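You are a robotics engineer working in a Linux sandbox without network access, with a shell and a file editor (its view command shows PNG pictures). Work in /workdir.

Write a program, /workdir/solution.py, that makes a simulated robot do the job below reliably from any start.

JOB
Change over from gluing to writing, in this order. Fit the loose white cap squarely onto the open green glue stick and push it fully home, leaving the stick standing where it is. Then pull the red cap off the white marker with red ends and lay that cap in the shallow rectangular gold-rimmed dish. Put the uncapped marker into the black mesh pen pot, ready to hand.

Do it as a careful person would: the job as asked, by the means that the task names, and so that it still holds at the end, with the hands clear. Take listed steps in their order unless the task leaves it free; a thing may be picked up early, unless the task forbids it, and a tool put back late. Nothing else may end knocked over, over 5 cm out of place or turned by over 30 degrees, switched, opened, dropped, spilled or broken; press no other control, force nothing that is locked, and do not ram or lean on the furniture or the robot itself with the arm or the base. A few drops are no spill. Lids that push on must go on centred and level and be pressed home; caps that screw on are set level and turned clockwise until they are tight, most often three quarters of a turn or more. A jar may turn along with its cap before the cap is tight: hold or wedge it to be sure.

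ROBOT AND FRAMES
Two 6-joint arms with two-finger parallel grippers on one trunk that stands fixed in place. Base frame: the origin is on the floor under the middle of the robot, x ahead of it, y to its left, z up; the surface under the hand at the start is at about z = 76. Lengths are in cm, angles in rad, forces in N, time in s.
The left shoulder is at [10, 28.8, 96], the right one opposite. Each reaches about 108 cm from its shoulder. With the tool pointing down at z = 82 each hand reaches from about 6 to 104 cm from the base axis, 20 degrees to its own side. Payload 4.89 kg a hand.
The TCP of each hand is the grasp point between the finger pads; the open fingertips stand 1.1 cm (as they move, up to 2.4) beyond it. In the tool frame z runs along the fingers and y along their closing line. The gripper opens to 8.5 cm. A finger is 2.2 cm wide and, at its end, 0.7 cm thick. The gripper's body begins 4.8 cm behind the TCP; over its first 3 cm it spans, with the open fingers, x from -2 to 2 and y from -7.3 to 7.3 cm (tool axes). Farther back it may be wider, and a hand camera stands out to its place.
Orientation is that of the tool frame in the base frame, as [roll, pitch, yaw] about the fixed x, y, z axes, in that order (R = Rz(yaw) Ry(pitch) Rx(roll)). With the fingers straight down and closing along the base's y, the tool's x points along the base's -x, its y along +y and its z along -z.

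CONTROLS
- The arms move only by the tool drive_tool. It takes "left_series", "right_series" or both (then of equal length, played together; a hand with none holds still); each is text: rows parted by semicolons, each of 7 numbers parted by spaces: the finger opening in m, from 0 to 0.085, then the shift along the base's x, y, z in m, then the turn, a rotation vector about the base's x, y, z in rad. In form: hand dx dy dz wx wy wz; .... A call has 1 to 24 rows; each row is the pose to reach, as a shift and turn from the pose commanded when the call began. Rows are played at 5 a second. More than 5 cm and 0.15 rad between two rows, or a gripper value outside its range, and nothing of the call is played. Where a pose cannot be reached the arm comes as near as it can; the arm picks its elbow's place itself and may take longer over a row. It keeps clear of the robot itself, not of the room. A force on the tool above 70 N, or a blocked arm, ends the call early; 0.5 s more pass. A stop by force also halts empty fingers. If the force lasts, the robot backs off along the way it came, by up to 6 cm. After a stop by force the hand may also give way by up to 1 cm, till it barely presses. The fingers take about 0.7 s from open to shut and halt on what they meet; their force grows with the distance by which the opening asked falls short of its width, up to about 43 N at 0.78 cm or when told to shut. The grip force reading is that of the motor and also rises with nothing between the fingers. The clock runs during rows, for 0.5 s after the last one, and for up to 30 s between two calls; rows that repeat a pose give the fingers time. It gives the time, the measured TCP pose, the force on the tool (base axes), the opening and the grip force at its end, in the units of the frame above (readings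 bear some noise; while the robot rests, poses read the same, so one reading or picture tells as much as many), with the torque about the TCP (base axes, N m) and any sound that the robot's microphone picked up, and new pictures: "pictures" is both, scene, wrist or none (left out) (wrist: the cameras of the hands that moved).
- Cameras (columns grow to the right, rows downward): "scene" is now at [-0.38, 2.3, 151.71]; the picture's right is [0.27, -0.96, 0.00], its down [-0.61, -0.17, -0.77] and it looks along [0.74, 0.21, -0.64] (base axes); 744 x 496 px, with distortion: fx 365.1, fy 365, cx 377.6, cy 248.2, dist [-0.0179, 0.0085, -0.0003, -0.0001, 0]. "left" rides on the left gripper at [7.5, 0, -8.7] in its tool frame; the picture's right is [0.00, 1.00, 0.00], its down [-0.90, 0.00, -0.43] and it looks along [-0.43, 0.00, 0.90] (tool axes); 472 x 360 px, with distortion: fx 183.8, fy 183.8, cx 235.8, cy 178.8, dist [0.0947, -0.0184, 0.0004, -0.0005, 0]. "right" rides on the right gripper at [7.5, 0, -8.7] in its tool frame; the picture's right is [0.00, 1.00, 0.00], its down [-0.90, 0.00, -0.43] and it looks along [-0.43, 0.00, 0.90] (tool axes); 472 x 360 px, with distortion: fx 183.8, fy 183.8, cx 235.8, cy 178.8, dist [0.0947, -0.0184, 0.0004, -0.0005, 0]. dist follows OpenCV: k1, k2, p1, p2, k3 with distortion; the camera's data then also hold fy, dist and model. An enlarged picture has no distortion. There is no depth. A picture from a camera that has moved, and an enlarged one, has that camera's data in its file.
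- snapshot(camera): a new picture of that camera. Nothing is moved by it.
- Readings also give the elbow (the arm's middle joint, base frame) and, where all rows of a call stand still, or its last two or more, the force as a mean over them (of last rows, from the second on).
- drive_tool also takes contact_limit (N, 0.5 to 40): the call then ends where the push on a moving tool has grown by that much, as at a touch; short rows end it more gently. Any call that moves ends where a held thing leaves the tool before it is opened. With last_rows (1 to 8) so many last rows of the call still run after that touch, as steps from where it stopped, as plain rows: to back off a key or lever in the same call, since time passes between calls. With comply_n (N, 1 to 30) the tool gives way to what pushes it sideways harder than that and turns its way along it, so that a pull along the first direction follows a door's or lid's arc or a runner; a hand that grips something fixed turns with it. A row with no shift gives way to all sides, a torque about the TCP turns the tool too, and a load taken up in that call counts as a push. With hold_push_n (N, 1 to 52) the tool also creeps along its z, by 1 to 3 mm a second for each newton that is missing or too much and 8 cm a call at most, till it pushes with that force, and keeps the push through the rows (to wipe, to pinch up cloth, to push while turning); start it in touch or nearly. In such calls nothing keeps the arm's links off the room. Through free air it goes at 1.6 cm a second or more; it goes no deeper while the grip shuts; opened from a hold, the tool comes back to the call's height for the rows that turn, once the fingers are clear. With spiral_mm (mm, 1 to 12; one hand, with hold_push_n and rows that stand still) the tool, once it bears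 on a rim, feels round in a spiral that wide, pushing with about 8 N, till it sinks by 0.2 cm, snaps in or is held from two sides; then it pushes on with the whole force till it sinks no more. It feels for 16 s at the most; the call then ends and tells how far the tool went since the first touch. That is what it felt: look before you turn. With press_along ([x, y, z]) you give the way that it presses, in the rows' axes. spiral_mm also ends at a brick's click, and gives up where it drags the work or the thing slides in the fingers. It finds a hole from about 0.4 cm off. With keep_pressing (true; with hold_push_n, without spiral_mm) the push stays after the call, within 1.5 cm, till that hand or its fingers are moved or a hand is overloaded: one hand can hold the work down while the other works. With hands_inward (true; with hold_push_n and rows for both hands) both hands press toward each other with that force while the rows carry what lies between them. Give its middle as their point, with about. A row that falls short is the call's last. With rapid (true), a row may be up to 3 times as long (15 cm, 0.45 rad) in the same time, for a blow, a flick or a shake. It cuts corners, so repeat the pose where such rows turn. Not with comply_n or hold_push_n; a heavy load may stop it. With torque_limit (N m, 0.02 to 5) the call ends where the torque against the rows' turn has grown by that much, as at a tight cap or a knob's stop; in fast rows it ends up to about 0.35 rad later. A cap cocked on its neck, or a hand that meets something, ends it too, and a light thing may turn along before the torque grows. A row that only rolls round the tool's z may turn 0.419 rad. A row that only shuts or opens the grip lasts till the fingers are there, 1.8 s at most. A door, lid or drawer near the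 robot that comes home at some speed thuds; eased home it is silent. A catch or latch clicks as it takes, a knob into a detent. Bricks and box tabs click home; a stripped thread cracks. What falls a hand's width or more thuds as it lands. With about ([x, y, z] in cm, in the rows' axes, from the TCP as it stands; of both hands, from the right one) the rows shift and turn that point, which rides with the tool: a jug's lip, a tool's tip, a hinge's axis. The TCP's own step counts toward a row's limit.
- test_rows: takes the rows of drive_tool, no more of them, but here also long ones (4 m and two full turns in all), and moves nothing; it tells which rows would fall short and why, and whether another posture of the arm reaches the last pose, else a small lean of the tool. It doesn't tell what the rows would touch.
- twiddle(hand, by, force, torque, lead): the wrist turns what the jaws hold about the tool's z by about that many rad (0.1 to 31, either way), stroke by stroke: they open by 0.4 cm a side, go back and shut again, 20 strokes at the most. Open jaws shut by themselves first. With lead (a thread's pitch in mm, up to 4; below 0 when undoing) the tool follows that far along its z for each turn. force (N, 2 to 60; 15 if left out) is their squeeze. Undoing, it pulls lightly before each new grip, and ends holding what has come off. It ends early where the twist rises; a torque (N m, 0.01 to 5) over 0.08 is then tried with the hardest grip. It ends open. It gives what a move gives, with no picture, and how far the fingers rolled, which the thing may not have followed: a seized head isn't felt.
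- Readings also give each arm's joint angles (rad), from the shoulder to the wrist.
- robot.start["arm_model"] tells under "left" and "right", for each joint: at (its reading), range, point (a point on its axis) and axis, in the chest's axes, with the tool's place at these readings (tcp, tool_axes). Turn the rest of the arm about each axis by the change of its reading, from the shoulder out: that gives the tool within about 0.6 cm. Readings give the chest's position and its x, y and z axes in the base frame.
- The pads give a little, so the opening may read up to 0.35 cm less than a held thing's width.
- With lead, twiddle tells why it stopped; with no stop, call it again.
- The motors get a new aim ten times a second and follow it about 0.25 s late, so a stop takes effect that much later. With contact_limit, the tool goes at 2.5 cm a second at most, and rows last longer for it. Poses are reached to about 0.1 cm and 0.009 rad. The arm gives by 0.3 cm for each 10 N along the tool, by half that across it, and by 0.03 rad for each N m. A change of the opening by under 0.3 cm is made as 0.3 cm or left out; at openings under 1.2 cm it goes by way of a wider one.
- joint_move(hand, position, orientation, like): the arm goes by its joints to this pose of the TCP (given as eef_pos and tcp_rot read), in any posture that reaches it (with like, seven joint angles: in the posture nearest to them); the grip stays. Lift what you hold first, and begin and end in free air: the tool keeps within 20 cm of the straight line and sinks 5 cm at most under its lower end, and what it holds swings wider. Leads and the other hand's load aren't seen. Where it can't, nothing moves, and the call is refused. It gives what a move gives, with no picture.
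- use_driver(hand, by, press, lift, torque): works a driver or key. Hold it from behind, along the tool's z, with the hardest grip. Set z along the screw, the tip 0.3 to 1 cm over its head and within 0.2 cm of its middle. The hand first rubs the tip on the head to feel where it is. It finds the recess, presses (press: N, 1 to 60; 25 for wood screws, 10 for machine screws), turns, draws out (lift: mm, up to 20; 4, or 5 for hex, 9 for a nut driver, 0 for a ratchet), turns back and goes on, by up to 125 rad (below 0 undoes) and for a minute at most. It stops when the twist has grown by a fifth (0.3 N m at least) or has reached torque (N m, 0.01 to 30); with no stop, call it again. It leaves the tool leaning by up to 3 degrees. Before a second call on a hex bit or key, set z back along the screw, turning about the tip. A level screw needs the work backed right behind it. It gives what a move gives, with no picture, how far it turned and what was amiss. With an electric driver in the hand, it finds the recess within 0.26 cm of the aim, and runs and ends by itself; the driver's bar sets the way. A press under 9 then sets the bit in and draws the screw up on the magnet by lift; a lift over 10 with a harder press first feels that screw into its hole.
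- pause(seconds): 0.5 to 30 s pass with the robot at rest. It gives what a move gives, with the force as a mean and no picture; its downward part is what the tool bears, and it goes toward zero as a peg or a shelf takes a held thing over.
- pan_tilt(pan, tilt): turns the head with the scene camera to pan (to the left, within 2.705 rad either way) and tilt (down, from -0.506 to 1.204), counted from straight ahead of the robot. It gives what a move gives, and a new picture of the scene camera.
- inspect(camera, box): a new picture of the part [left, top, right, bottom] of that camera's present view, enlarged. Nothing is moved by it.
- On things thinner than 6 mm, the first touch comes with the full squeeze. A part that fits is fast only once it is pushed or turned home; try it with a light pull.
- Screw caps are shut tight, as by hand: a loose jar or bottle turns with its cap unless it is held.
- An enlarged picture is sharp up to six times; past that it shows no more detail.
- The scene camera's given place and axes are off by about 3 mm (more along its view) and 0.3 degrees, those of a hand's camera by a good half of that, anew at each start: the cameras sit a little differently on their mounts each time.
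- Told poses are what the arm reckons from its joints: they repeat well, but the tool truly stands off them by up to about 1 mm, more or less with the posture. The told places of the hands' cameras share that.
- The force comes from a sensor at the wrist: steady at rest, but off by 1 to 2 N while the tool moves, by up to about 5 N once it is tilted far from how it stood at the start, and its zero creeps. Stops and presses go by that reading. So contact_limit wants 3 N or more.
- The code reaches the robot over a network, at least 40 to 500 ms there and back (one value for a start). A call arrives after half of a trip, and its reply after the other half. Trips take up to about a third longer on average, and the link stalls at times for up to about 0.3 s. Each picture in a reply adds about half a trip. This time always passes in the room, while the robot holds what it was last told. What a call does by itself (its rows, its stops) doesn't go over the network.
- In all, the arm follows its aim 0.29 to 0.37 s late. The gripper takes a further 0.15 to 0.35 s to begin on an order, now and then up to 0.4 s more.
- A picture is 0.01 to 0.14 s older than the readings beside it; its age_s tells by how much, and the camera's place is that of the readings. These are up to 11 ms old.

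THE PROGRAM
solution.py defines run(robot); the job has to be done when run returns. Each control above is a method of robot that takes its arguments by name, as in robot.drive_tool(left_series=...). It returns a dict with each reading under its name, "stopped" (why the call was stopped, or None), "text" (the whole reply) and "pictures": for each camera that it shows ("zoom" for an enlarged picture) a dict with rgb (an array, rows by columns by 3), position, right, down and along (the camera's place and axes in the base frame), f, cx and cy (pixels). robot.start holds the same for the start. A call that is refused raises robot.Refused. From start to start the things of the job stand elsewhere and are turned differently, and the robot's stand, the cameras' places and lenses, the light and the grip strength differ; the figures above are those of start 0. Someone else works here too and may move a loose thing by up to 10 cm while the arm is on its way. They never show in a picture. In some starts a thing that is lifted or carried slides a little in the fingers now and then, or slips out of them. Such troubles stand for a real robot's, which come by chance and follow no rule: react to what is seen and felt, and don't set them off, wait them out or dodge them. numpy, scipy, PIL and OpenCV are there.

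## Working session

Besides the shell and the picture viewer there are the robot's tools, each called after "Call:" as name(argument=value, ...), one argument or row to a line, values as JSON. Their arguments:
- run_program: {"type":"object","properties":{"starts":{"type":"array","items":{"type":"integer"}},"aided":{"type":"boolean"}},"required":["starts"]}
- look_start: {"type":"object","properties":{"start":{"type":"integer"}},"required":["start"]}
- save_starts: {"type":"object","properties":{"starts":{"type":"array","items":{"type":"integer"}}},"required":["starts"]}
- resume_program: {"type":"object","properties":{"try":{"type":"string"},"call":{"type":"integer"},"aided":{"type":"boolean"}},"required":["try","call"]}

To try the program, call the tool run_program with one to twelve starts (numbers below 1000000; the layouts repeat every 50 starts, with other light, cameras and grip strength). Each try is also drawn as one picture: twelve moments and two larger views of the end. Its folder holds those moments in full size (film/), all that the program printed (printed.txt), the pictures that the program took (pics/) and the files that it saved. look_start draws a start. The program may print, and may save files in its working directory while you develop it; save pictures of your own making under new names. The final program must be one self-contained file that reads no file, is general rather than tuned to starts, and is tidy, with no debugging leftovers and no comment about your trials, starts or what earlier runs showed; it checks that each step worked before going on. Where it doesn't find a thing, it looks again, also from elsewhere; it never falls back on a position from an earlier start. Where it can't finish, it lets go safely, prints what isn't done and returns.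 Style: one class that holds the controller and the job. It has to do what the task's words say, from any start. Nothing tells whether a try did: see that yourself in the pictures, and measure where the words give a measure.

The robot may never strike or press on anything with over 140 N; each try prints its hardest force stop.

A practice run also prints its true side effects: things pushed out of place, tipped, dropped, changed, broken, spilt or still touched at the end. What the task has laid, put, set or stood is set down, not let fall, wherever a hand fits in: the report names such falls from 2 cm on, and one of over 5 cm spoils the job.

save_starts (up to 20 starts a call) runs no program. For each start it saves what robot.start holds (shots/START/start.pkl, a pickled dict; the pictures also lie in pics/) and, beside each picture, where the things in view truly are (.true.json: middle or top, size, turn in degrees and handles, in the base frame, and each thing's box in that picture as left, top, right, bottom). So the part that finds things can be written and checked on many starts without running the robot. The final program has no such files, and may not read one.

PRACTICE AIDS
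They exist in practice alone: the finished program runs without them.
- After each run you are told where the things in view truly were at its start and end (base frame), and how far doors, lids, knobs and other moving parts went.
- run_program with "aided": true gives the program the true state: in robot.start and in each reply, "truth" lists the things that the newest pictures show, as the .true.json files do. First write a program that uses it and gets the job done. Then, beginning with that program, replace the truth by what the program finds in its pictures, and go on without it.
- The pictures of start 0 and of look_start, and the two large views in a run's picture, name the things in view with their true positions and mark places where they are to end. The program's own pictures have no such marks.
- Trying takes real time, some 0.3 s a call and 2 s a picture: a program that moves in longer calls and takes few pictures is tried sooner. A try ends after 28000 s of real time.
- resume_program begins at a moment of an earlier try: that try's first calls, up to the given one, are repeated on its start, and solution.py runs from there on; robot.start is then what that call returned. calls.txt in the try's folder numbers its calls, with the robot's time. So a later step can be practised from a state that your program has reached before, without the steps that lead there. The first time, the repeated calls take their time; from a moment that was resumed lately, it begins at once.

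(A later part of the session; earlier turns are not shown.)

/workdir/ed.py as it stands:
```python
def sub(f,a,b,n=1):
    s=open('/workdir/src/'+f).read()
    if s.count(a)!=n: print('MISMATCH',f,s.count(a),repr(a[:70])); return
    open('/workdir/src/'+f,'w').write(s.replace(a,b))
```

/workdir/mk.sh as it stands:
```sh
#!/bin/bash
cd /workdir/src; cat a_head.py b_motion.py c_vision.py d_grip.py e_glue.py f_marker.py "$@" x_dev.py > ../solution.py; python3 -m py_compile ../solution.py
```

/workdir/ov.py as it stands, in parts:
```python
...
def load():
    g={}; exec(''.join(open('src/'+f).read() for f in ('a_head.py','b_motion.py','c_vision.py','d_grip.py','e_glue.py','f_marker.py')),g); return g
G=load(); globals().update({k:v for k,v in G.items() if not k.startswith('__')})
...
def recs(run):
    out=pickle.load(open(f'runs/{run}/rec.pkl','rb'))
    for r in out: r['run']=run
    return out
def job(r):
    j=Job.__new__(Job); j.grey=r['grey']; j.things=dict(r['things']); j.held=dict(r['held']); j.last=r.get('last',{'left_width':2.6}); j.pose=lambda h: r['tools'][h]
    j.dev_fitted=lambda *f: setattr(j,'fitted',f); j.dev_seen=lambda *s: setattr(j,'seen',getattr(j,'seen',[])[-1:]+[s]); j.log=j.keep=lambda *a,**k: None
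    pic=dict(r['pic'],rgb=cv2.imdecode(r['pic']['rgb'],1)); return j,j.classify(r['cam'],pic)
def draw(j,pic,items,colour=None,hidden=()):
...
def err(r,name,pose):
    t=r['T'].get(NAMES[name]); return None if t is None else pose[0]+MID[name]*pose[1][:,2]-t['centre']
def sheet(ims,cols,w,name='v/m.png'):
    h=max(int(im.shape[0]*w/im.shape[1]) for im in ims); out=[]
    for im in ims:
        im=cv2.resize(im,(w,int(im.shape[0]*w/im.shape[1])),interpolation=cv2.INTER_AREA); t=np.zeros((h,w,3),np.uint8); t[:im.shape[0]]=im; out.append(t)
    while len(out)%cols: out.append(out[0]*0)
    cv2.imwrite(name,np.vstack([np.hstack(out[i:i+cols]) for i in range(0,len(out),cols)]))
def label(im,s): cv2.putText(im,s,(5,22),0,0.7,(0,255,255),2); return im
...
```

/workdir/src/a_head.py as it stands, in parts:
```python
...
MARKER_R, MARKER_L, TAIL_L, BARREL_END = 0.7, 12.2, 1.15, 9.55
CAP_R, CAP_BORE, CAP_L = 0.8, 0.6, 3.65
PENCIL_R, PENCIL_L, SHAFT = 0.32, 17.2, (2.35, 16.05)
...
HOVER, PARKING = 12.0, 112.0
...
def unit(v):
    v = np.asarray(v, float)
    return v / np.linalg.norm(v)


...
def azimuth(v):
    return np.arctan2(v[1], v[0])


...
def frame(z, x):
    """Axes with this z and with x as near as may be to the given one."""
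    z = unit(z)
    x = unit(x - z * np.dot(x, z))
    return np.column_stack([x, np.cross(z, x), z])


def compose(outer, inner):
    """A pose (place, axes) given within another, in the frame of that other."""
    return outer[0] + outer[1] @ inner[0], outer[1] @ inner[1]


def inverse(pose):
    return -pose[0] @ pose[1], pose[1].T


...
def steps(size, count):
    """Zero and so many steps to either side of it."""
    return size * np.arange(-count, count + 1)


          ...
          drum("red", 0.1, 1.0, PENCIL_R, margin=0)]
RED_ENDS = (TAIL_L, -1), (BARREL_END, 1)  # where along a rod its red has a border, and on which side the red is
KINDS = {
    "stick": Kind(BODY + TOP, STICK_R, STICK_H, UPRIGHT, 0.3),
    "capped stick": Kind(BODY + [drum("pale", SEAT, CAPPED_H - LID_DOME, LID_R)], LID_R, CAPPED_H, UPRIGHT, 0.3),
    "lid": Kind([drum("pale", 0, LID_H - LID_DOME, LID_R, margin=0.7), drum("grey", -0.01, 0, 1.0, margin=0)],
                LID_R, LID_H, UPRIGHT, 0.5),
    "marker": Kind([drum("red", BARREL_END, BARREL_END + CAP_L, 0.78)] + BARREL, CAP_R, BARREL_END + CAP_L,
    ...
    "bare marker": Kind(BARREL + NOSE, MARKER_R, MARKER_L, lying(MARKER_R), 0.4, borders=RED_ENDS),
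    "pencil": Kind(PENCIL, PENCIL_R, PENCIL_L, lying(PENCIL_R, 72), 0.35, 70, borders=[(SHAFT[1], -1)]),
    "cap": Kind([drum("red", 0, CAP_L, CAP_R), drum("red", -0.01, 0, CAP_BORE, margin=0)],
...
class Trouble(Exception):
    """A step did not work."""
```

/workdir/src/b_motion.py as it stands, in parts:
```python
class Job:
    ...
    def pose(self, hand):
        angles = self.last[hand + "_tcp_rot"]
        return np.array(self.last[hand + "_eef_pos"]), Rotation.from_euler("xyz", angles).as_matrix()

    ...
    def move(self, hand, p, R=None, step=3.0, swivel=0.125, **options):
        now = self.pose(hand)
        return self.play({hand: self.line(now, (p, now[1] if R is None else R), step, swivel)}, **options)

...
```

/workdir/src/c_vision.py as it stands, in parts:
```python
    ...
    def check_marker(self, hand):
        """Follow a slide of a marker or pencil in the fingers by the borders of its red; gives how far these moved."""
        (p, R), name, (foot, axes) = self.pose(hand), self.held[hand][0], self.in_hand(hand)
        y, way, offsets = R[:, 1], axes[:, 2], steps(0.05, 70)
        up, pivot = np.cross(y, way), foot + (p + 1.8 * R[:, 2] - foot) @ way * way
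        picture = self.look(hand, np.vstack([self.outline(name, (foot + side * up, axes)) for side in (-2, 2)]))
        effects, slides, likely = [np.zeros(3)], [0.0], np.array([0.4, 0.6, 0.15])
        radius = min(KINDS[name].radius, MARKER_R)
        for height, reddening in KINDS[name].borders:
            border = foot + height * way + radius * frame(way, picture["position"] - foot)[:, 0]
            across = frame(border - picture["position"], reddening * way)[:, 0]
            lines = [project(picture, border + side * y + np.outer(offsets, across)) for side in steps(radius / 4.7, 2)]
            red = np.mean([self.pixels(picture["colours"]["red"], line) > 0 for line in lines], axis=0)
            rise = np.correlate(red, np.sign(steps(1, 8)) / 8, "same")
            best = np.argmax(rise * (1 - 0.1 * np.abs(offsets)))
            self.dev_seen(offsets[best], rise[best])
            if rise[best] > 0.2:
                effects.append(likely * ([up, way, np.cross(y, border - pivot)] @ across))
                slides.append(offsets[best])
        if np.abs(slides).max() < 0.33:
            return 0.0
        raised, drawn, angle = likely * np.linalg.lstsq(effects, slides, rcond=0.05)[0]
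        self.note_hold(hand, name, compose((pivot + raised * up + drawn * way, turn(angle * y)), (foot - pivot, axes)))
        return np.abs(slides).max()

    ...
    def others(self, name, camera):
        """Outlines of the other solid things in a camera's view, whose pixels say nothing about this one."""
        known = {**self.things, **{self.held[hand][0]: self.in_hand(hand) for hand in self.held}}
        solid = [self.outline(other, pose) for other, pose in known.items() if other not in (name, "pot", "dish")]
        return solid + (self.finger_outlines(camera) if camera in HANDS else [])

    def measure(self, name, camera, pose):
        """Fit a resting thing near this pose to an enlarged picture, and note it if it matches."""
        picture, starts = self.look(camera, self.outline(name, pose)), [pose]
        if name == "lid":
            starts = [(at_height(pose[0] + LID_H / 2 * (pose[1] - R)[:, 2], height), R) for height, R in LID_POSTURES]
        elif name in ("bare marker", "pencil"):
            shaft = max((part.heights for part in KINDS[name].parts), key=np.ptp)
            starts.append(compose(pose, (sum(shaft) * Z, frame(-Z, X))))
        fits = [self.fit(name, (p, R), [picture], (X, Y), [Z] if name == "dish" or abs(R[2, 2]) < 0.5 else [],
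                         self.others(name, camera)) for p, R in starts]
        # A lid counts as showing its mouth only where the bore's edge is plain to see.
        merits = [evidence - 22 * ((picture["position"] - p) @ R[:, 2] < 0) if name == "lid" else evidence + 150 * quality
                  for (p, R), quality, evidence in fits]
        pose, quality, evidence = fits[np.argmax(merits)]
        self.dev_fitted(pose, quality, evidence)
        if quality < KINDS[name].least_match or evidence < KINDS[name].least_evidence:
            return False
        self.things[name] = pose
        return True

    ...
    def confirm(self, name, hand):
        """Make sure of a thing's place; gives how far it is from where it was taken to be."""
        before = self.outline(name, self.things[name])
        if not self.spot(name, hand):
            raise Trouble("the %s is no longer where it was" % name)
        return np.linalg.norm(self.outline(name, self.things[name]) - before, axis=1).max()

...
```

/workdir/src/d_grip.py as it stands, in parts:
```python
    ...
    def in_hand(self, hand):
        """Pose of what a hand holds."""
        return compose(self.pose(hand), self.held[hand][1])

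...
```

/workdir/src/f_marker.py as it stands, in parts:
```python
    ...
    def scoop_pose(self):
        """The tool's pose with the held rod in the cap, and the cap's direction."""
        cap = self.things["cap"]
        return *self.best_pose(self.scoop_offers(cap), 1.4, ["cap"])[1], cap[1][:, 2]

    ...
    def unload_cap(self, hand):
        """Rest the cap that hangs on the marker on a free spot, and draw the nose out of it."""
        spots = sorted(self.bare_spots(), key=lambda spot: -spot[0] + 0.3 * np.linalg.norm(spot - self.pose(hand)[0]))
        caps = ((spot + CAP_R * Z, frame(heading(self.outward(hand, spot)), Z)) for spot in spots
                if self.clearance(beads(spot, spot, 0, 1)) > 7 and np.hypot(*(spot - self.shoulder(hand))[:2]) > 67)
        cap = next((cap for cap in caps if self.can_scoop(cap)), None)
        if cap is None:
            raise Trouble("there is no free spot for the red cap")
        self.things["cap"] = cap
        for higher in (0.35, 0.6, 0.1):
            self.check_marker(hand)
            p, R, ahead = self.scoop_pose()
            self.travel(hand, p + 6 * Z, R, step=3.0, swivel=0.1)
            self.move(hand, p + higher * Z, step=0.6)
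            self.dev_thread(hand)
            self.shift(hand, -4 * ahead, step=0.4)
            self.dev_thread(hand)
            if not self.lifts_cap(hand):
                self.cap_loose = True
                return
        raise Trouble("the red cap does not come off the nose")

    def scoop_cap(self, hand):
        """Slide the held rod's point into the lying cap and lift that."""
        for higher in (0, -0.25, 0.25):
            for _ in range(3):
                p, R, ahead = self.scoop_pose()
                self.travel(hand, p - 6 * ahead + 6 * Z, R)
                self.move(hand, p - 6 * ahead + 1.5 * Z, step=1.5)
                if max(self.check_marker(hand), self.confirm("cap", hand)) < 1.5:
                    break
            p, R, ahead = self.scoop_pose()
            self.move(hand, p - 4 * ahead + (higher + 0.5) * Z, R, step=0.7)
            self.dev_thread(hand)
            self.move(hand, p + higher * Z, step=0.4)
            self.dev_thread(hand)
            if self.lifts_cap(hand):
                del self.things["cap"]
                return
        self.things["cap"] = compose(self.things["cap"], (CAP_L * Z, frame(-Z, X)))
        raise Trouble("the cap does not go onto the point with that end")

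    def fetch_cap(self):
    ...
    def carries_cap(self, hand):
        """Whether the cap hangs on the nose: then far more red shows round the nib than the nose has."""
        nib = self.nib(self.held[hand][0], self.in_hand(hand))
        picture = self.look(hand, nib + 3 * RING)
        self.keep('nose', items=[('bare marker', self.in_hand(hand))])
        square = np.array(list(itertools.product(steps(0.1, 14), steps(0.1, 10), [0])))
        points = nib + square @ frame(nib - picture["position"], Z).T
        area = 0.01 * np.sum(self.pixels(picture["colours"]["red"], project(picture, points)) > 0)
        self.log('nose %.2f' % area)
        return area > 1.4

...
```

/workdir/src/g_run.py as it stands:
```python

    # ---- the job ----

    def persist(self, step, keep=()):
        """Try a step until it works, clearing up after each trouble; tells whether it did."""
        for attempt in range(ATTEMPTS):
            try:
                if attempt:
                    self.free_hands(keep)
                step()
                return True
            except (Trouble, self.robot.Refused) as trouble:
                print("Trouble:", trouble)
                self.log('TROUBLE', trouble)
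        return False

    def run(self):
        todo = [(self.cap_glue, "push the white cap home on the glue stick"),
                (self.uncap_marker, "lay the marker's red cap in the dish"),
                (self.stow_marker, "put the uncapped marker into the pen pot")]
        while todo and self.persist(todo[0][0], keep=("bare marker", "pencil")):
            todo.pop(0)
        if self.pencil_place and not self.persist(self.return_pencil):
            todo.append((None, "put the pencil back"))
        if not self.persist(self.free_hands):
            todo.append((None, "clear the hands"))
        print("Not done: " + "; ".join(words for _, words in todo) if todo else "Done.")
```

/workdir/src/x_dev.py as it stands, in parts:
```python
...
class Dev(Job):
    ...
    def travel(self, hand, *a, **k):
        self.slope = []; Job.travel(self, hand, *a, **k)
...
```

View /workdir/v/m.png

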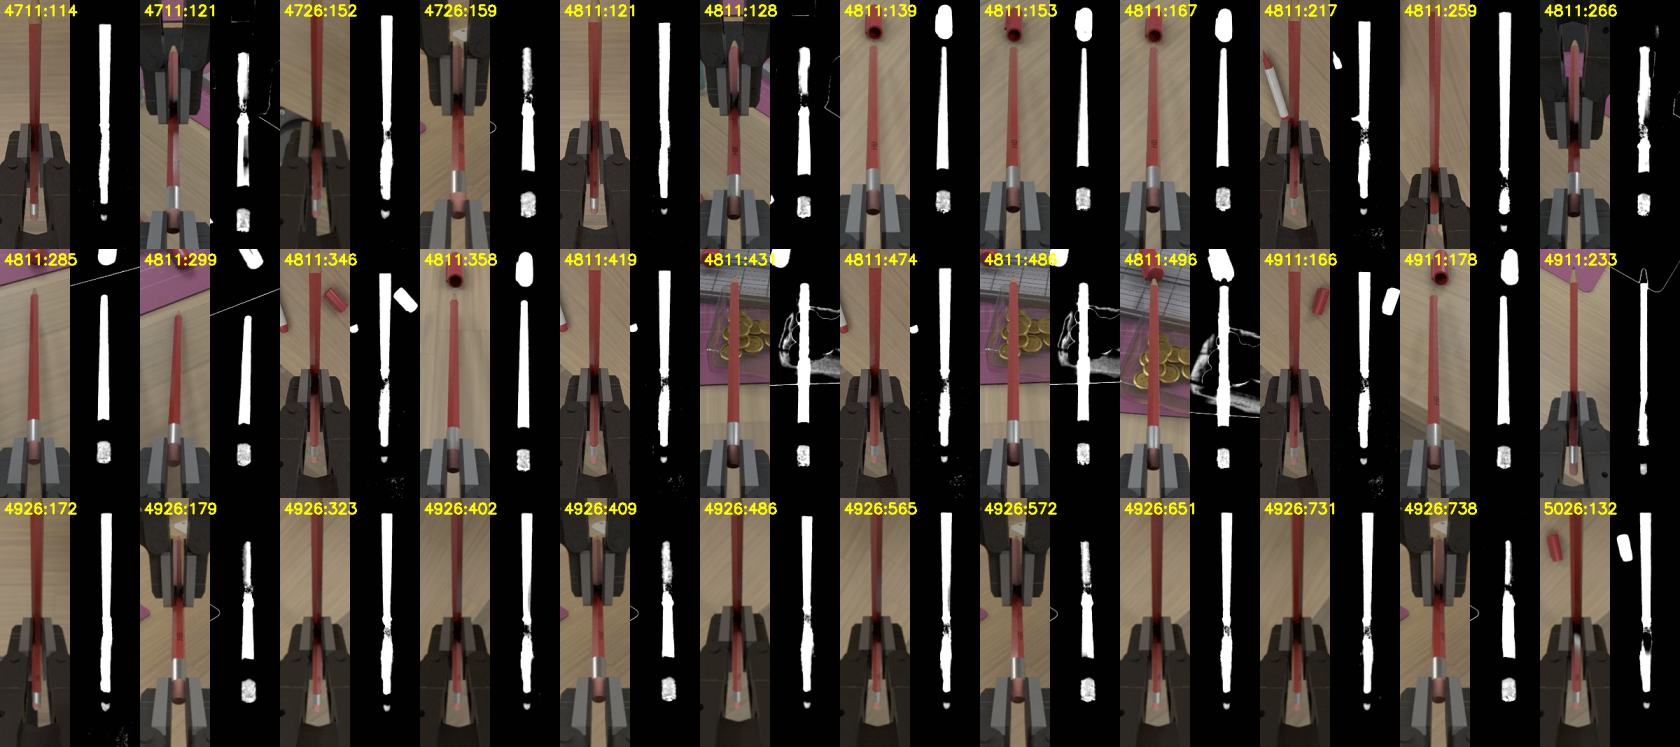

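```bash
cd /workdir && python3 - <<'P'
from ed import sub
sub('a_head.py','borders=[(SHAFT[1], -1)]),','borders=list(zip(SHAFT, (1.6, -1.6)))),')
sub('a_head.py','''RED_ENDS = (TAIL_L, -1), (BARREL_END, 1)  # where along a rod its red has a border, and on which side the red is''',
'''RED_ENDS = (TAIL_L, -0.4), (BARREL_END, 0.4)  # where along a rod its red begins, and how far that runs on at the least''')
sub('c_vision.py','for height, reddening in KINDS[name].borders:','for height, run in KINDS[name].borders:')
sub('c_vision.py','reddening * way','run * way')
sub('c_vision.py','''            rise = np.correlate(red, np.sign(steps(1, 8)) / 8, "same")
''','''            reach = steps(0.05, round(abs(run) / 0.05))
            rise = np.correlate(red, (reach > 0) * 0.05 / abs(run) - (np.abs(reach + 0.225) < 0.2) / 8, "same")
''')
P
cat > t52.py <<'P'
from ov import *
import glob,os
for run in [os.path.basename(d) for d in sorted(glob.glob('runs/04[789]*')+glob.glob('runs/050*'))]:
  for r in recs(run):
    if r['tag']=='hold' and r['name']=='pencil' and 'pencil' in r['T']:
        j,pic=job(r); h=r['hand']; j.look=lambda *a: pic
        j.held[h]=('pencil',compose(inverse(j.pose(h)),r['before']))
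        e0=err(r,'pencil',r['before']); d=j.check_marker(h); e=err(r,'pencil',j.in_hand(h))
        if d or np.abs(e).max()>0.3: print(run,r['n'],e0,'->',e,np.array(j.seen).ravel())
P
python3 t52.py
```

```text
047_start11 137 [-0.06  0.01  0.5 ] -> [0.06 0.14 0.01] [0.1  0.78 0.75 1.  ]
047_start26 176 [0.04 0.23 0.98] -> [ 0.1   0.16 -0.05] [-0.05  1.    1.7   0.94]
048_start11 135 [-0.15  0.22  0.46] -> [-0.12  0.16 -0.15] [0. 1. 1. 1.]
048_start11 149 [-0.03  0.14  0.16] -> [-0.07  0.21 -0.14] [0.1  1.   0.45 1.  ]
048_start11 222 [ 0.07  0.04 -0.11] -> [-1.59 -1.66  0.23] [-2.15  0.68 -0.05  1.  ]
048_start11 275 [-0.17  0.06 -0.07] -> [ 0.17 -0.07 -0.07] [ 0.35  1.   -0.2   0.99]
048_start11 285 [-0.14  0.11 -0.09] -> [ 0.19 -0.04 -0.1 ] [ 0.35  0.99 -0.2   0.99]
048_start11 299 [0.17 0.12 0.94] -> [ 0.19  0.11 -0.05] [0.15 1.   1.55 0.89]
048_start11 431 [-0.1   0.01 -0.55] -> [-0.1   0.13  0.01] [ 0.1   1.   -0.95  1.  ]
048_start11 486 [-0.01 -0.07 -0.55] -> [ 0.    0.21 -0.02] [ 0.25  1.   -1.    1.  ]
048_start11 496 [-0.   -0.09 -0.35] -> [-0.02  0.09  0.03] [ 0.15  1.   -0.7   1.  ]
049_start11 171 [ 0.12  0.05 -0.14] -> [-1.61 -1.72  0.19] [-2.25  0.69  0.    1.  ]
049_start26 484 [ 0.47 -0.62 -0.03] -> [-0.04  0.23 -0.02] [-0.55  1.    1.    1.  ]
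050_start61 157 [-1.12  0.08 -0.2 ] -> [-1.04  0.08  0.07] [-1.45  1.    0.    0.59]
050_start61 160 [ 0.84  0.95 -0.27] -> [-0.49 -0.42 -0.18] [-1.3   1.    1.9   0.82]
050_start61 165 [ 0.87  0.91 -0.28] -> [-0.37 -0.35 -0.51] [-1.7   1.    0.75  0.99]
050_start61 172 [ 0.97  0.52 -0.89] -> [-0.55 -0.33 -0.35] [-1.65  1.   -0.05  0.96]
050_start61 182 [ 0.94  0.51 -0.95] -> [-0.56 -0.36 -0.37] [-1.65  1.   -0.1   1.  ]
050_start61 192 [ 1.04  0.65 -0.68] -> [-0.54 -0.28 -0.35] [-1.75  1.    0.35  0.98]
050_start61 196 [ 1.01  0.58 -0.91] -> [-0.54 -0.32 -0.41] [-1.7  1.   0.   1. ]
050_start61 258 [ 0.07  0.13 -0.02] -> [ 0.78  0.56 -0.1 ] [-0.05  0.88  0.85  1.  ]
050_start61 261 [-0.64 -0.62  0.01] -> [ 0.01  0.04 -0.06] [ 0.5   1.   -0.95  1.  ]
050_start61 267 [ 0.01  0.08 -0.09] -> [-0.02  0.05  0.13] [ 0.    1.   -0.35  1.  ]
050_start61 284 [0.15 0.05 0.38] -> [ 1.73  1.01 -0.54] [1.9  0.64 0.45 0.79]
050_start61 298 [0.04 0.08 0.33] -> [-2.07 -1.11  0.95] [-2.3   0.68  0.25  0.8 ]
050_start61 302 [0.05 0.07 0.23] -> [ 1.69  0.99 -0.55] [1.9  0.7  0.25 0.79]
050_start61 351 [-0.71 -0.35 -0.09] -> [ 0.02  0.09 -0.12] [ 0.55  1.   -0.85  1.  ]
050_start61 358 [ 0.09  0.06 -0.09] -> [-1.68 -1.74  0.42] [-2.25  0.66 -0.35  1.  ]
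050_start76 142 [ 0.04 -0.11 -0.08] -> [-0.04 -0.06  1.64] [ 0.    0.74 -2.85  1.  ]
050_start76 188 [ 0.   -0.08  0.55] -> [-0.03 -0.06  2.2 ] [ 0.05  0.81 -2.75  1.  ]
```

```bash
cd /workdir && python3 - <<'P'
from ed import sub
sub('a_head.py','borders=list(zip(SHAFT, (1.6, -1.6)))),','borders=((1.0, -0.4), (SHAFT[1], -0.4))),')
P
python3 t52.py; python3 - <<'P'
from ov import *
ims=[]
for run,ns in (('048_start11',(222,)),('050_start61',(157,160,172,284,358)),('050_start76',(142,188))):
  for r in recs(run):
    if r['tag']=='hold' and r['n'] in ns:
        j,pic=job(r); im=draw(j,pic,[],'red'); w=im.shape[1]//2
        ims.append(label(np.hstack([im[:,w//2-50:w//2+50],im[:,w+w//2-50:w+w//2+50]]),'%s:%d'%(run[1:3]+run[9:],r['n'])))
sheet(ims,8,200)
P
```

```text
047_start11 137 [-0.06  0.01  0.5 ] -> [0.02 0.1  0.02] [-0.1   1.    0.75  1.  ]
047_start26 176 [0.04 0.23 0.98] -> [ 0.08  0.17 -0.05] [-0.05  1.    1.7   0.78]
048_start11 121 [ 0.11 -0.05 -0.01] -> [ 0.23 -0.05 -0.42] [-3.5  1.   0.1  1. ]
048_start11 135 [-0.15  0.22  0.46] -> [-0.12  0.15 -0.15] [-0.05  1.    1.    1.  ]
048_start11 149 [-0.03  0.14  0.16] -> [-0.05  0.18 -0.13] [-0.1   1.    0.45  1.  ]
048_start11 285 [-0.14  0.11 -0.09] -> [ 0.19 -0.04 -0.1 ] [-0.35  1.   -0.2   0.97]
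048_start11 299 [0.17 0.12 0.94] -> [ 0.46 -0.04  2.99] [-0.2  1.  -3.5  1. ]
048_start11 342 [ 0.2  -0.12 -0.07] -> [ 0.32 -0.19 -0.49] [-3.5  1.   0.1  1. ]
048_start11 346 [0.18 0.14 0.01] -> [ 0.16  0.12 -0.42] [-3.5   1.    0.25  0.8 ]
048_start11 417 [0.07 0.02 0.02] -> [ 0.12  0.05 -0.42] [-3.5   1.    0.15  0.8 ]
048_start11 431 [-0.1   0.01 -0.55] -> [-0.1   0.09  0.03] [ 0.    1.   -0.95  1.  ]
048_start11 474 [-0.03 -0.03 -0.1 ] -> [ 0.07  0.08 -0.52] [-3.5   1.    0.05  0.8 ]
048_start11 486 [-0.01 -0.07 -0.55] -> [ 0.    0.21 -0.02] [-0.2  1.  -1.   1. ]
048_start11 496 [-0.   -0.09 -0.35] -> [-0.02  0.07  0.03] [-0.1  1.  -0.7  1. ]
049_start11 164 [ 0.16 -0.01 -0.06] -> [ 0.34 -0.   -0.5 ] [-3.5   1.    0.05  0.8 ]
049_start26 484 [ 0.47 -0.62 -0.03] -> [-0.04  0.23 -0.02] [0.5  0.82 1.   1.  ]
050_start61 157 [-1.12  0.08 -0.2 ] -> [-1.17  0.07 -0.64] [-3.5  1.   0.1  1. ]
050_start61 160 [ 0.84  0.95 -0.27] -> [ 1.04  1.17 -0.69] [-3.5  1.  -0.1  1. ]
050_start61 165 [ 0.87  0.91 -0.28] -> [ 2.52  2.6  -1.07] [-2.45  0.67  0.75  0.97]
050_start61 172 [ 0.97  0.52 -0.89] -> [ 3.83  2.12 -1.93] [-3.5  0.8  0.   0.9]
050_start61 182 [ 0.94  0.51 -0.95] -> [ 3.79  2.17 -1.94] [-3.5  1.  -0.1  1. ]
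050_start61 192 [ 1.04  0.65 -0.68] -> [ 3.8   2.27 -1.94] [-3.5   1.    0.4   0.95]
050_start61 196 [ 1.01  0.58 -0.91] -> [ 3.86  2.22 -1.89] [-3.5  1.   0.   1. ]
050_start61 258 [ 0.07  0.13 -0.02] -> [ 0.78  0.57 -0.06] [0.1  0.73 0.85 1.  ]
050_start61 261 [-0.64 -0.62  0.01] -> [ 0.01  0.04 -0.06] [-0.45  1.   -0.95  1.  ]
050_start61 267 [ 0.01  0.08 -0.09] -> [-0.03  0.03  0.13] [ 0.05  1.   -0.35  1.  ]
050_start61 284 [0.15 0.05 0.38] -> [ 0.02 -0.02  0.15] [0.1  1.   0.45 0.75]
050_start61 298 [0.04 0.08 0.33] -> [0.04 0.08 0.33] [0.   0.97 0.25 0.8 ]
050_start61 351 [-0.71 -0.35 -0.09] -> [ 0.02  0.09 -0.12] [-0.5   0.97 -0.85  1.  ]
050_start61 358 [ 0.09  0.06 -0.09] -> [0.09 0.06 0.12] [ 0.    1.   -0.35  1.  ]
050_start76 142 [ 0.04 -0.11 -0.08] -> [ 0.14 -0.19  1.59] [ 0.    1.   -2.85  1.  ]
050_start76 188 [ 0.   -0.08  0.55] -> [ 0.14 -0.18  2.15] [-0.05  0.85 -2.75  1.  ]
```

View /workdir/v/m.png

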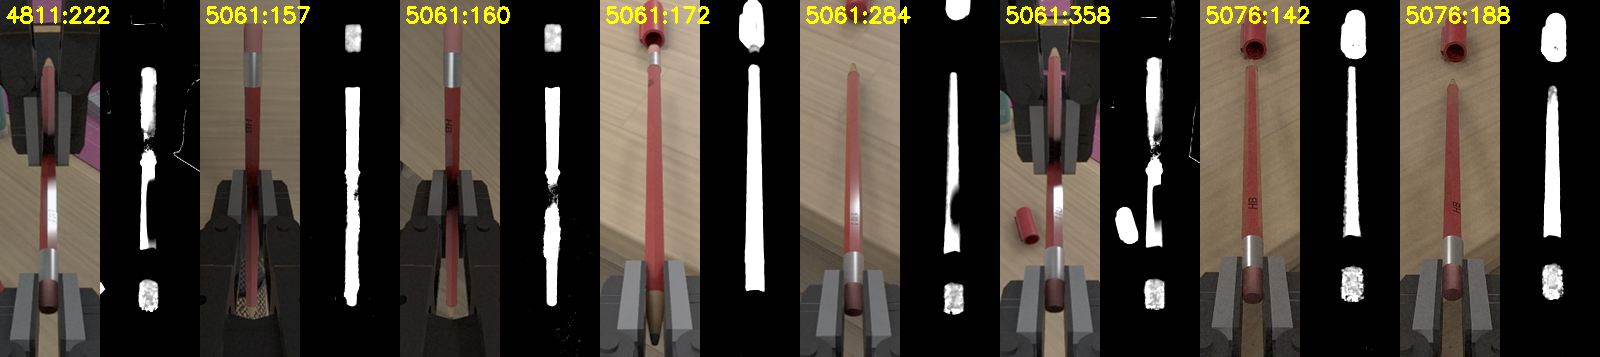

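```bash
cd /workdir && python3 - <<'P'
from ed import sub
sub('a_head.py','borders=((1.0, -0.4), (SHAFT[1], -0.4))),','borders=((1.0, -1), (SHAFT[1], -1))),')
sub('a_head.py','''RED_ENDS = (TAIL_L, -0.4), (BARREL_END, 0.4)  # where along a rod its red begins, and how far that runs on at the least''',
'''RED_ENDS = (TAIL_L, -1), (BARREL_END, 1)  # where along a rod its red has a border, and on which side the red is''')
sub('c_vision.py','for height, run in KINDS[name].borders:','for height, reddening in KINDS[name].borders:')
sub('c_vision.py','run * way','reddening * way')
sub('c_vision.py','''            reach = steps(0.05, round(abs(run) / 0.05))
            rise = np.correlate(red, (reach > 0) * 0.05 / abs(run) - (np.abs(reach + 0.225) < 0.2) / 8, "same")
''','''            rise = np.correlate(np.pad(np.minimum(2 * red, 1), 8, "edge"), np.sign(steps(1, 8)) / 8, "valid")
''')
P
python3 t52.py | grep -v "61 1[5-9]"; cat > t49.py <<'P'
from ov import *
import glob,os,sys
ims=[]
for run in [os.path.basename(d) for d in sorted(glob.glob('runs/04[89]*')+glob.glob('runs/050*'))]:
  for r in recs(run):
    if r['tag']=='measure' and r['name'] in ('pencil',):
        j,pic=job(r); j.look=lambda *a: pic; f=j.fit; out=[]
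        def fit(*a,**k):
            x=f(*a,**k); out.append((np.degrees(azimuth(x[0][1][:,2])),x[1],x[2],x[0])); return x
        j.fit=fit; ok=j.measure(r['name'],r['cam'],r['pose']); e=err(r,r['name'],j.fitted[0])
        m=[o[2]+150*o[1] for o in out]
        if ok and (abs(m[0]-m[1])<35 or (e is not None and np.abs(e).max()>0.7)):
            print(run,r['n'],r['cam'],['%4.0f q%.2f s%.0f'%o[:3] for o in out], e); ims.append(label(draw(j,pic,[('pencil',j.fitted[0])]),'%s %d'%(run,r['n'])))
sheet(ims[-8:],4,400)
P
python3 t49.py
```

```text
047_start11 137 [-0.06  0.01  0.5 ] -> [0.02 0.1  0.02] [-0.1   1.    0.75  1.  ]
047_start26 176 [0.04 0.23 0.98] -> [ 0.08  0.17 -0.05] [-0.05  1.    1.7   1.  ]
048_start11 135 [-0.15  0.22  0.46] -> [-0.12  0.16 -0.12] [-0.05  1.    0.95  1.  ]
048_start11 149 [-0.03  0.14  0.16] -> [-0.06  0.19 -0.1 ] [-0.1  1.   0.4  1. ]
048_start11 285 [-0.14  0.11 -0.09] -> [ 0.19 -0.04 -0.1 ] [-0.35  1.   -0.2   1.  ]
048_start11 299 [0.17 0.12 0.94] -> [ 0.14  0.14 -0.04] [-0.2   1.    1.55  1.  ]
048_start11 431 [-0.1   0.01 -0.55] -> [-0.1   0.09  0.03] [ 0.    1.   -0.95  1.  ]
048_start11 486 [-0.01 -0.07 -0.55] -> [ 0.    0.21 -0.02] [-0.2  1.  -1.   1. ]
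048_start11 496 [-0.   -0.09 -0.35] -> [-0.02  0.07  0.03] [-0.1  1.  -0.7  1. ]
049_start26 484 [ 0.47 -0.62 -0.03] -> [-0.04  0.23 -0.02] [0.5  0.88 1.   1.  ]
050_start61 258 [ 0.07  0.13 -0.02] -> [ 0.78  0.57 -0.06] [0.1  0.97 0.85 1.  ]
050_start61 261 [-0.64 -0.62  0.01] -> [ 0.01  0.04 -0.06] [-0.45  1.   -0.95  1.  ]
050_start61 267 [ 0.01  0.08 -0.09] -> [-0.03  0.03  0.13] [ 0.05  1.   -0.35  1.  ]
050_start61 284 [0.15 0.05 0.38] -> [ 0.02 -0.02  0.15] [0.1  1.   0.45 1.  ]
050_start61 298 [0.04 0.08 0.33] -> [0.04 0.08 0.33] [0.  1.  0.2 1. ]
050_start61 351 [-0.71 -0.35 -0.09] -> [ 0.02  0.09 -0.12] [-0.5   1.   -0.85  1.  ]
050_start61 358 [ 0.09  0.06 -0.09] -> [0.09 0.06 0.12] [ 0.    1.   -0.35  1.  ]
050_start76 188 [ 0.   -0.08  0.55] -> [-0.03 -0.06 -0.13] [-0.1   1.    1.15  0.97]
050_start76 235 [-0.1   0.02 -0.02] -> [ 0.13 -0.14  1.55] [-0.15  1.   -2.75  1.  ]
048_start11 54 right ['  -2 q0.81 s110', ' 178 q0.82 s78'] None
048_start26 55 right ['  -2 q0.76 s106', ' 178 q0.79 s78'] None
048_start26 96 right ['  -2 q0.76 s104', ' 178 q0.80 s76'] None
049_start11 78 right ['  -2 q0.79 s108', ' 178 q0.83 s80'] None
049_start26 71 right ['  -2 q0.78 s105', ' 178 q0.81 s76'] None
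049_start26 479 right [' -59 q0.57 s78', ' 121 q0.64 s60'] [ 0.44 -0.61 -0.08]
050_start26 55 right ['  -2 q0.77 s106', ' 178 q0.78 s77'] None
050_start61 54 right ['  -2 q0.80 s108', ' 178 q0.83 s77'] None
050_start61 139 right [' 176 q0.42 s113', '  -4 q0.18 s59'] [-1.13  0.06 -0.08]
050_start61 152 left ['-179 q0.57 s114', '   1 q0.39 s78'] [-1.1  -0.03 -0.08]
050_start61 346 left ['  31 q0.60 s78', '-149 q0.50 s56'] [-0.71 -0.38 -0.08]
050_start76 55 right ['  -2 q0.80 s113', ' 178 q0.80 s81'] None
```

View /workdir/v/m.png

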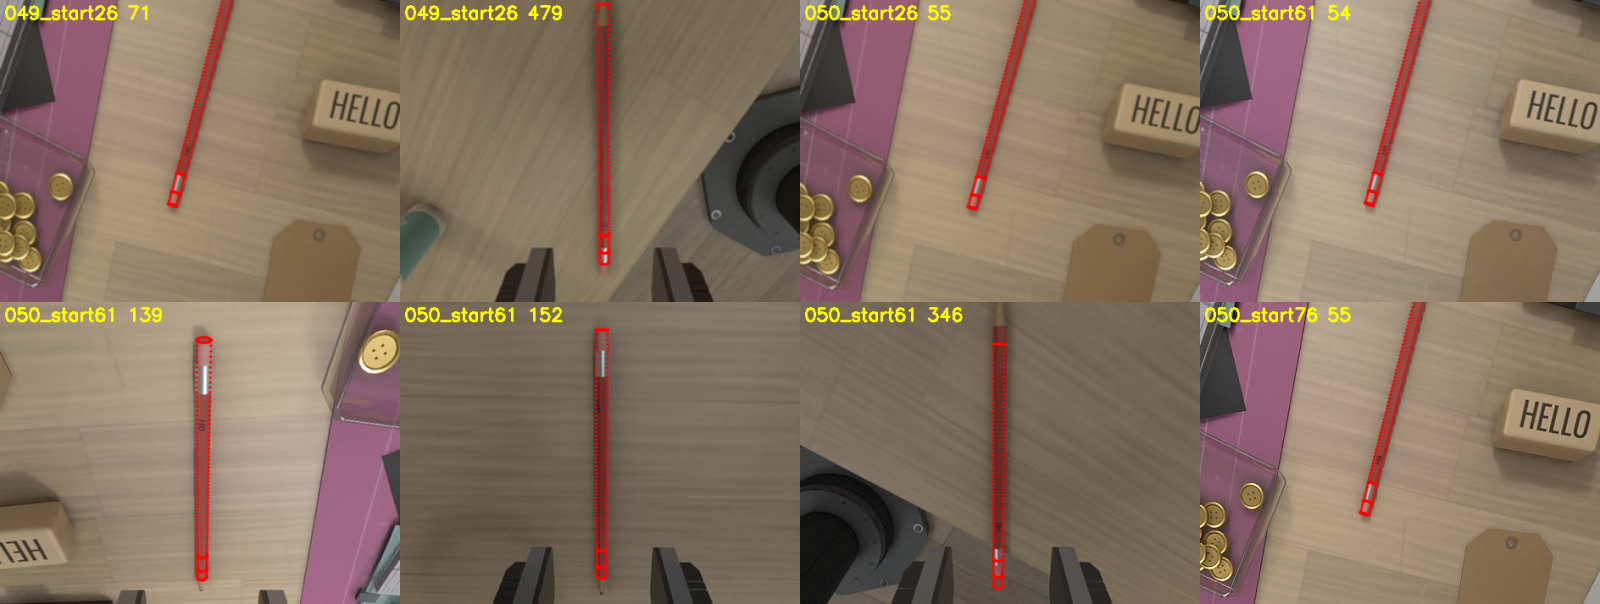

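```bash
cd /workdir && cat > t53.py <<'P'
from ov import *
import glob,os,sys
from multiprocessing import Pool
def one(run):
  out=[]
  for r in recs(run):
    if r['tag']=='measure' and r['name'] in ('pencil','marker','bare marker','cap') and r['cam']!='scene':
        e=err(r,r['name'],r['pose'])
        if e is None or np.abs(e).max()>4: continue
        j,pic=job(r); j.look=lambda *a: pic; ok=j.measure(r['name'],r['cam'],r['pose']); e=err(r,r['name'],j.fitted[0]); w=j.fitted[0][1][:,2]
        out.append((r['name'],run,r['n'],ok,abs(e@w),abs(e@np.cross(Z,w))))
  return out
if __name__=='__main__':
  A=sum(Pool(2).map(one,[os.path.basename(d) for d in sorted(glob.glob('runs/04[1289]*')+glob.glob('runs/050*'))]),[])
  for n in ('pencil','marker','bare marker','cap'):
    B=[a for a in A if a[0]==n and a[3]]; E=np.array([a[4:] for a in B]); print(n,len(B),'rej',sum(a[0]==n and not a[3] for a in A),'mean',E.mean(0),'max',E.max(0),[a[1:3] for a in B if max(a[4:])>0.5])
P
python3 t53.py; python3 - <<'P'
from ed import sub
sub('c_vision.py','''            starts.append(compose(pose, (sum(shaft) * Z, frame(-Z, X))))
        fits = [self.fit(name, (p, R), [picture], (X, Y), [Z] if name == "dish" or abs(R[2, 2]) < 0.5 else [],
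                         self.others(name, camera)) for p, R in starts]
''','''            starts = [compose(pose, ((slide + end) * Z, axes)) for slide in steps(2.3, name == "pencil")
                      for end, axes in ((0, np.eye(3)), (sum(shaft), frame(-Z, X)))]
        fits = []
        for p, R in starts:
            shifts, turns = ((X, Y), [Z] * (name == "dish")) if abs(R[2, 2]) > 0.5 else (R.T[1:], [Z])
            fits.append(self.fit(name, (p, R), [picture], shifts, turns, self.others(name, camera)))
''')
P
python3 t53.py
```

```text
pencil 40 rej 0 mean [0.18 0.1 ] max [1.13 0.26] [('049_start26', 479), ('050_start61', 139), ('050_start61', 152), ('050_start61', 346)]
marker 35 rej 0 mean [0.08 0.1 ] max [0.2  0.24] []
bare marker 8 rej 0 mean [0.13 0.13] max [0.3  0.25] []
cap 28 rej 5 mean [0.26 0.1 ] max [0.71 0.28] [('048_start11', 286), ('048_start11', 302), ('050_start61', 285), ('050_start61', 299)]
pencil 40 rej 0 mean [0.1 0.1] max [0.21 0.26] []
marker 35 rej 0 mean [0.08 0.1 ] max [0.2  0.24] []
bare marker 8 rej 0 mean [0.13 0.13] max [0.3  0.25] []
cap 28 rej 5 mean [0.26 0.11] max [0.7  0.28] [('048_start11', 286), ('048_start11', 290), ('048_start11', 302), ('050_start61', 285), ('050_start61', 299)]
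```

```bash
cd /workdir && cat > t54.py <<'P'
from ov import *
import glob,os,sys
for run in [os.path.basename(d) for d in sorted(glob.glob('runs/04[789]*')+glob.glob('runs/050*'))]:
  for r in recs(run):
    if r['tag']=='measure' and r['name']=='cap':
        j,pic=job(r); j.look=lambda *a: pic
        if not j.measure('cap',r['cam'],r['pose']): continue
        a=j.fitted; j.measure('cap',r['cam'],compose(a[0],(CAP_L*Z,frame(-Z,X)))); b=j.fitted
        c=unit(pic['position']-a[0][0])@a[0][1][:,2]
        if c>0: a,b=b,a
        t=r['T'].get('red marker cap')
        print(run[1:3]+run[9:],r['n'],r['cam'][0],'cos %.2f mouth %.0f closed %.0f'%(abs(c),a[2],b[2]),'believed' if c<0 else '',end=' | ')
P
python3 t54.py
```

```text
4711 92 s cos 0.02 mouth 59 closed 56  | 4711 129 l cos 0.38 mouth 91 closed 49  | 4726 133 s cos 0.66 mouth 76 closed 50  | 4726 168 r cos 0.40 mouth 94 closed 52  | 4811 99 s cos 0.18 mouth 80 closed 47  | 4811 136 r cos 0.81 mouth 125 closed 56 believed | 4811 140 r cos 0.82 mouth 125 closed 57 believed | 4811 150 r cos 0.82 mouth 125 closed 55 believed | 4811 154 r cos 0.83 mouth 121 closed 54 believed | 4811 164 r cos 0.85 mouth 125 closed 58 believed | 4811 168 r cos 0.83 mouth 125 closed 59 believed | 4811 207 s cos 0.61 mouth 60 closed 41 believed | 4811 250 s cos 0.61 mouth 63 closed 39 believed | 4811 276 r cos 0.80 mouth 65 closed 42 believed | 4811 286 r cos 0.84 mouth 66 closed 58 believed | 4811 290 r cos 0.81 mouth 60 closed 58 believed | 4811 302 r cos 0.82 mouth 58 closed 43  | 4811 320 s cos 0.73 mouth 94 closed 50  | 4811 322 l cos 0.38 mouth 93 closed 55  | 4811 359 r cos 0.81 mouth 122 closed 57 believed | 4811 398 s cos 0.11 mouth 85 closed 47 believed | 4811 409 s cos 0.11 mouth 85 closed 47 believed | 4811 434 r cos 0.87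 mouth 38 closed 36  | 4811 453 s cos 0.10 mouth 85 closed 44 believed | 4811 464 s cos 0.10 mouth 85 closed 47 believed | 4811 489 r cos 0.83 mouth 48 closed 37 believed | 4811 493 r cos 0.69 mouth 50 closed 42 believed | 4811 497 r cos 0.75 mouth 35 closed 31 believed | 4826 139 s cos 0.45 mouth 117 closed 49 believed | 4826 150 s cos 0.44 mouth 117 closed 49 believed | 4826 161 s cos 0.44 mouth 118 closed 49 believed | 4826 172 s cos 0.44 mouth 117 closed 49 believed | 4826 183 s cos 0.44 mouth 117 closed 49 believed | 4826 194 s cos 0.44 mouth 117 closed 49 believed | 4911 128 s cos 0.50 mouth 115 closed 49 believed | 4911 130 r cos 0.26 mouth 123 closed 53 believed | 4911 179 r cos 0.81 mouth 124 closed 56 believed | 5026 111 s cos 0.53 mouth 120 closed 56 believed | 5026 145 l cos 0.84 mouth 121 closed 55 believed | 5061 114 s cos 0.53 mouth 117 closed 50 believed | 5061 136 s cos 0.53 mouth 117 closed 50 believed | 5061 173 r cos 0.83 mouth 108 closed 55 believed | 5061 183 r cos 0.84 mouth 127 closed 57 believed | 5061 193 r cos 0.85 mouth 130 closed 61 believed | 5061 197 r cos 0.83 mouth 96 closed 53 believed | 5061 234 s cos 0.58 mouth 117 closed 50  | 5061 236 r cos 0.39 mouth 121 closed 52  | 5061 275 r cos 0.82 mouth 71 closed 52 believed | 5061 285 r cos 0.85 mouth 64 closed 58 believed | 5061 289 r cos 0.82 mouth 77 closed 59 believed | 5061 299 r cos 0.85 mouth 65 closed 59 believed | 5061 303 r cos 0.82 mouth 68 closed 59 believed | 5061 327 s cos 0.66 mouth 84 closed 55  | 5061 329 r cos 0.39 mouth 94 closed 53  | 5061 366 r cos 0.82 mouth 132 closed 61 believed | 5076 109 s cos 0.53 mouth 123 closed 58 believed | 5076 166 s cos 0.53 mouth 123 closed 58 believed | 5076 212 s cos 0.53 mouth 123 closed 58 believed | 5076 236 l cos 0.83 mouth 109 closed 54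 believed | 
```

```bash
cd /workdir && python3 - <<'P'
from ed import sub
sub('c_vision.py','''        elif name in ("bare marker", "pencil"):
''','''        elif name == "cap" and abs(unit(picture["position"] - pose[0]) @ pose[1][:, 2]) > 0.75:
            starts.append(compose(pose, (CAP_L * Z, frame(-Z, X))))
        elif name in ("bare marker", "pencil"):
''')
sub('c_vision.py','''        # A lid counts as showing its mouth only where the bore's edge is plain to see.
        merits = [evidence - 22 * ((picture["position"] - p) @ R[:, 2] < 0) if name == "lid" else evidence + 150 * quality
                  for (p, R), quality, evidence in fits]
''','''        # A lid or cap counts as showing its mouth only where the bore's edge is plain to see.
        doubt = {"lid": 22, "cap": 33}.get(name)
        merits = [evidence - doubt * ((picture["position"] - p) @ R[:, 2] < 0) if doubt else evidence + 150 * quality
                  for (p, R), quality, evidence in fits]
''')
sub('f_marker.py','''                self.travel(hand, p - 6 * ahead + 6 * Z, R)
                self.move(hand, p - 6 * ahead + 1.5 * Z, step=1.5)
                if max(self.check_marker(hand), self.confirm("cap", hand)) < 1.5:
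                    break
''','''                self.travel(hand, p - 6 * ahead + HOVER * Z, R)
                self.check_marker(hand)
                p, R, ahead = self.scoop_pose()
                self.move(hand, p - 6 * ahead + 1.5 * Z, R, step=1.5)
                if self.confirm("cap", hand) < 1.5:
                    break
''')
sub('f_marker.py','''        self.things["cap"] = compose(self.things["cap"], (CAP_L * Z, frame(-Z, X)))
        raise Trouble("the cap does not go onto the point with that end")
''','''        raise Trouble("the red cap does not go onto the point")
''')
sub('f_marker.py','return area > 1.4','return area > 1.7')
sub('f_marker.py','for higher in (0.35, 0.6, 0.1):','for higher in (0.2, 0.0, 0.45):')
P
./mk.sh g_run.py; awk '$1>=366' runs/050_start61/log.txt | grep -E "TROUBLE|stopped|in pot|pot floor|hold .* moved [1-9]" | cut -c1-130
```

```text
418  786     stopped in row 8 (right hand): the held thing left the tool; the commanded pose is now the
418  786 TROUBLE the pencil slipped out of the fingers
448  828     stopped in row 8 (right hand): the held thing left the tool; the commanded pose is now the
448  828 TROUBLE the pencil slipped out of the fingers
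485  889     stopped in row 11 (right hand): the force on the tool changed by as much as was asked; the
496  907 in pot 0.0000
522  957     stopped in row 4 (right hand): the held thing left the tool; the commanded pose is now the heard: thud
522  957 TROUBLE the bare marker slipped out of the fingers
533  976 in pot 0.0000
564 1035     stopped in row 3 (right hand): the held thing left the tool; the commanded pose is now the heard: thud
564 1035 TROUBLE the bare marker slipped out of the fingers
575 1053 in pot 0.0235
```

```bash
cd /workdir && for a in 050_start61:116:121 050_start61:412:418 050_start61:442:448 049_start11:228:234 049_start26:249:255 050_start61:516:522 050_start61:558:564; do IFS=: read r x y <<< $a; echo == $r; awk -v x=$x -v y=$y '$1>=x && $1<=y' runs/$r/log.txt | grep -v TROUBLE | cut -c1-120; awk -v x=$y '$1>=x-2 && $1<=x' runs/$r/calls.txt | cut -c1-60 | tr '\n' ';'; echo; done
```

```text
== 050_start61
117  220 measure pencil right q 0.89 s 135 z [ 1.   -0.03  0.  ]  [ 0.08  0.14 -0.08] tilt 0
120  229 take right pencil w 0.67 F 40.0 [ 0.08  0.01 -0.08] tilt 17
121  231     stopped in row 8 (right hand): the held thing left the tool; the commanded pose is now the
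119 227.4 s drive_tool;120 229.2 s drive_tool;121 231.4 s drive_tool;
== 050_start61
414  775 measure pencil right q 0.90 s 138 z [0.86 0.51 0.  ]  [ 0.1   0.19 -0.08] tilt 18
417  784 take right pencil w 0.67 F 40.3 [ 0.1   0.1  -0.08] tilt 17
418  786     stopped in row 8 (right hand): the held thing left the tool; the commanded pose is now the
416 782.8 s drive_tool;417 784.3 s drive_tool;418 786.4 s drive_tool;
== 050_start61
444  817 measure pencil right q 0.92 s 135 z [0.84 0.54 0.  ]  [ 0.04  0.09 -0.08] tilt 36
447  826 take right pencil w 0.67 F 39.9 [ 0.15 -0.02 -0.08] tilt 20
448  828     stopped in row 8 (right hand): the held thing left the tool; the commanded pose is now the
446 824.5 s drive_tool;447 825.9 s drive_tool;448 827.9 s drive_tool;
== 049_start11
228  521 measure pencil right q 0.94 s 138 z [0.86 0.51 0.  ]  [-0.02  0.11 -0.08] tilt 18
231  531 take right pencil w 0.66 F 40.3 [ 0.01  0.05 -0.08] tilt 23
233  534 hold right pencil moved 0.00 q 1.00 (-0.20 0.00) [-5.33 -0.   -0.13] ang 61.4 err [ 0.04  0.07 -0.12] tilt 23
234  536     stopped in row 5 (right hand): the held thing left the tool; the commanded pose is now the heard: thud
232 533.7 s drive_tool;233 534.1 s inspect;234 536.2 s drive_tool;
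== 049_start26
249  411 measure cap right q -0.81 s -9 z [ 0.12 -0.99  0.  ] REJECT notruth
251  416 measure pencil right q 0.86 s 131 z [ 0.51 -0.86  0.  ]  [ 0.01  0.18 -0.08] tilt 0
254  426 take right pencil w 0.73 F 22.7 [-0.06  0.14 -0.08] tilt 3
255  427     stopped in row 7 (right hand): the held thing left the tool; the commanded pose is now the
253 423.9 s drive_tool;254 425.5 s drive_tool;255 427.4 s drive_tool;
== 050_start61
516  946 take right bare marker w 1.36 F 41.1 [ 0.15  0.19 -0.05] tilt 90
517  946 hold right bare marker moved 0.00 q 0.97 (0.05 0.00) [ 0.01 -0.    0.92] ang 22.9 err [ 0.15  0.19 -0.05] tilt 
522  957     stopped in row 4 (right hand): the held thing left the tool; the commanded pose is now the heard: thud
520 953.9 s drive_tool;521 955.5 s drive_tool;522 957.2 s drive_tool;
== 050_start61
561 1031 hold right bare marker moved 0.00 q 0.92 (0.05 -0.10) [-0.03 -0.    0.94] ang 22.8 err [ 0.08 -0.   -0.18] tilt
562 1031 measure pot right q 0.63 s 80 z [0. 0. 1.]  [0.16 0.18 0.  ] tilt 0
564 1035     stopped in row 3 (right hand): the held thing left the tool; the commanded pose is now the heard: thud
562 1031.8 s inspect;563 1033.5 s drive_tool;564 1034.9 s drive_tool;
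```

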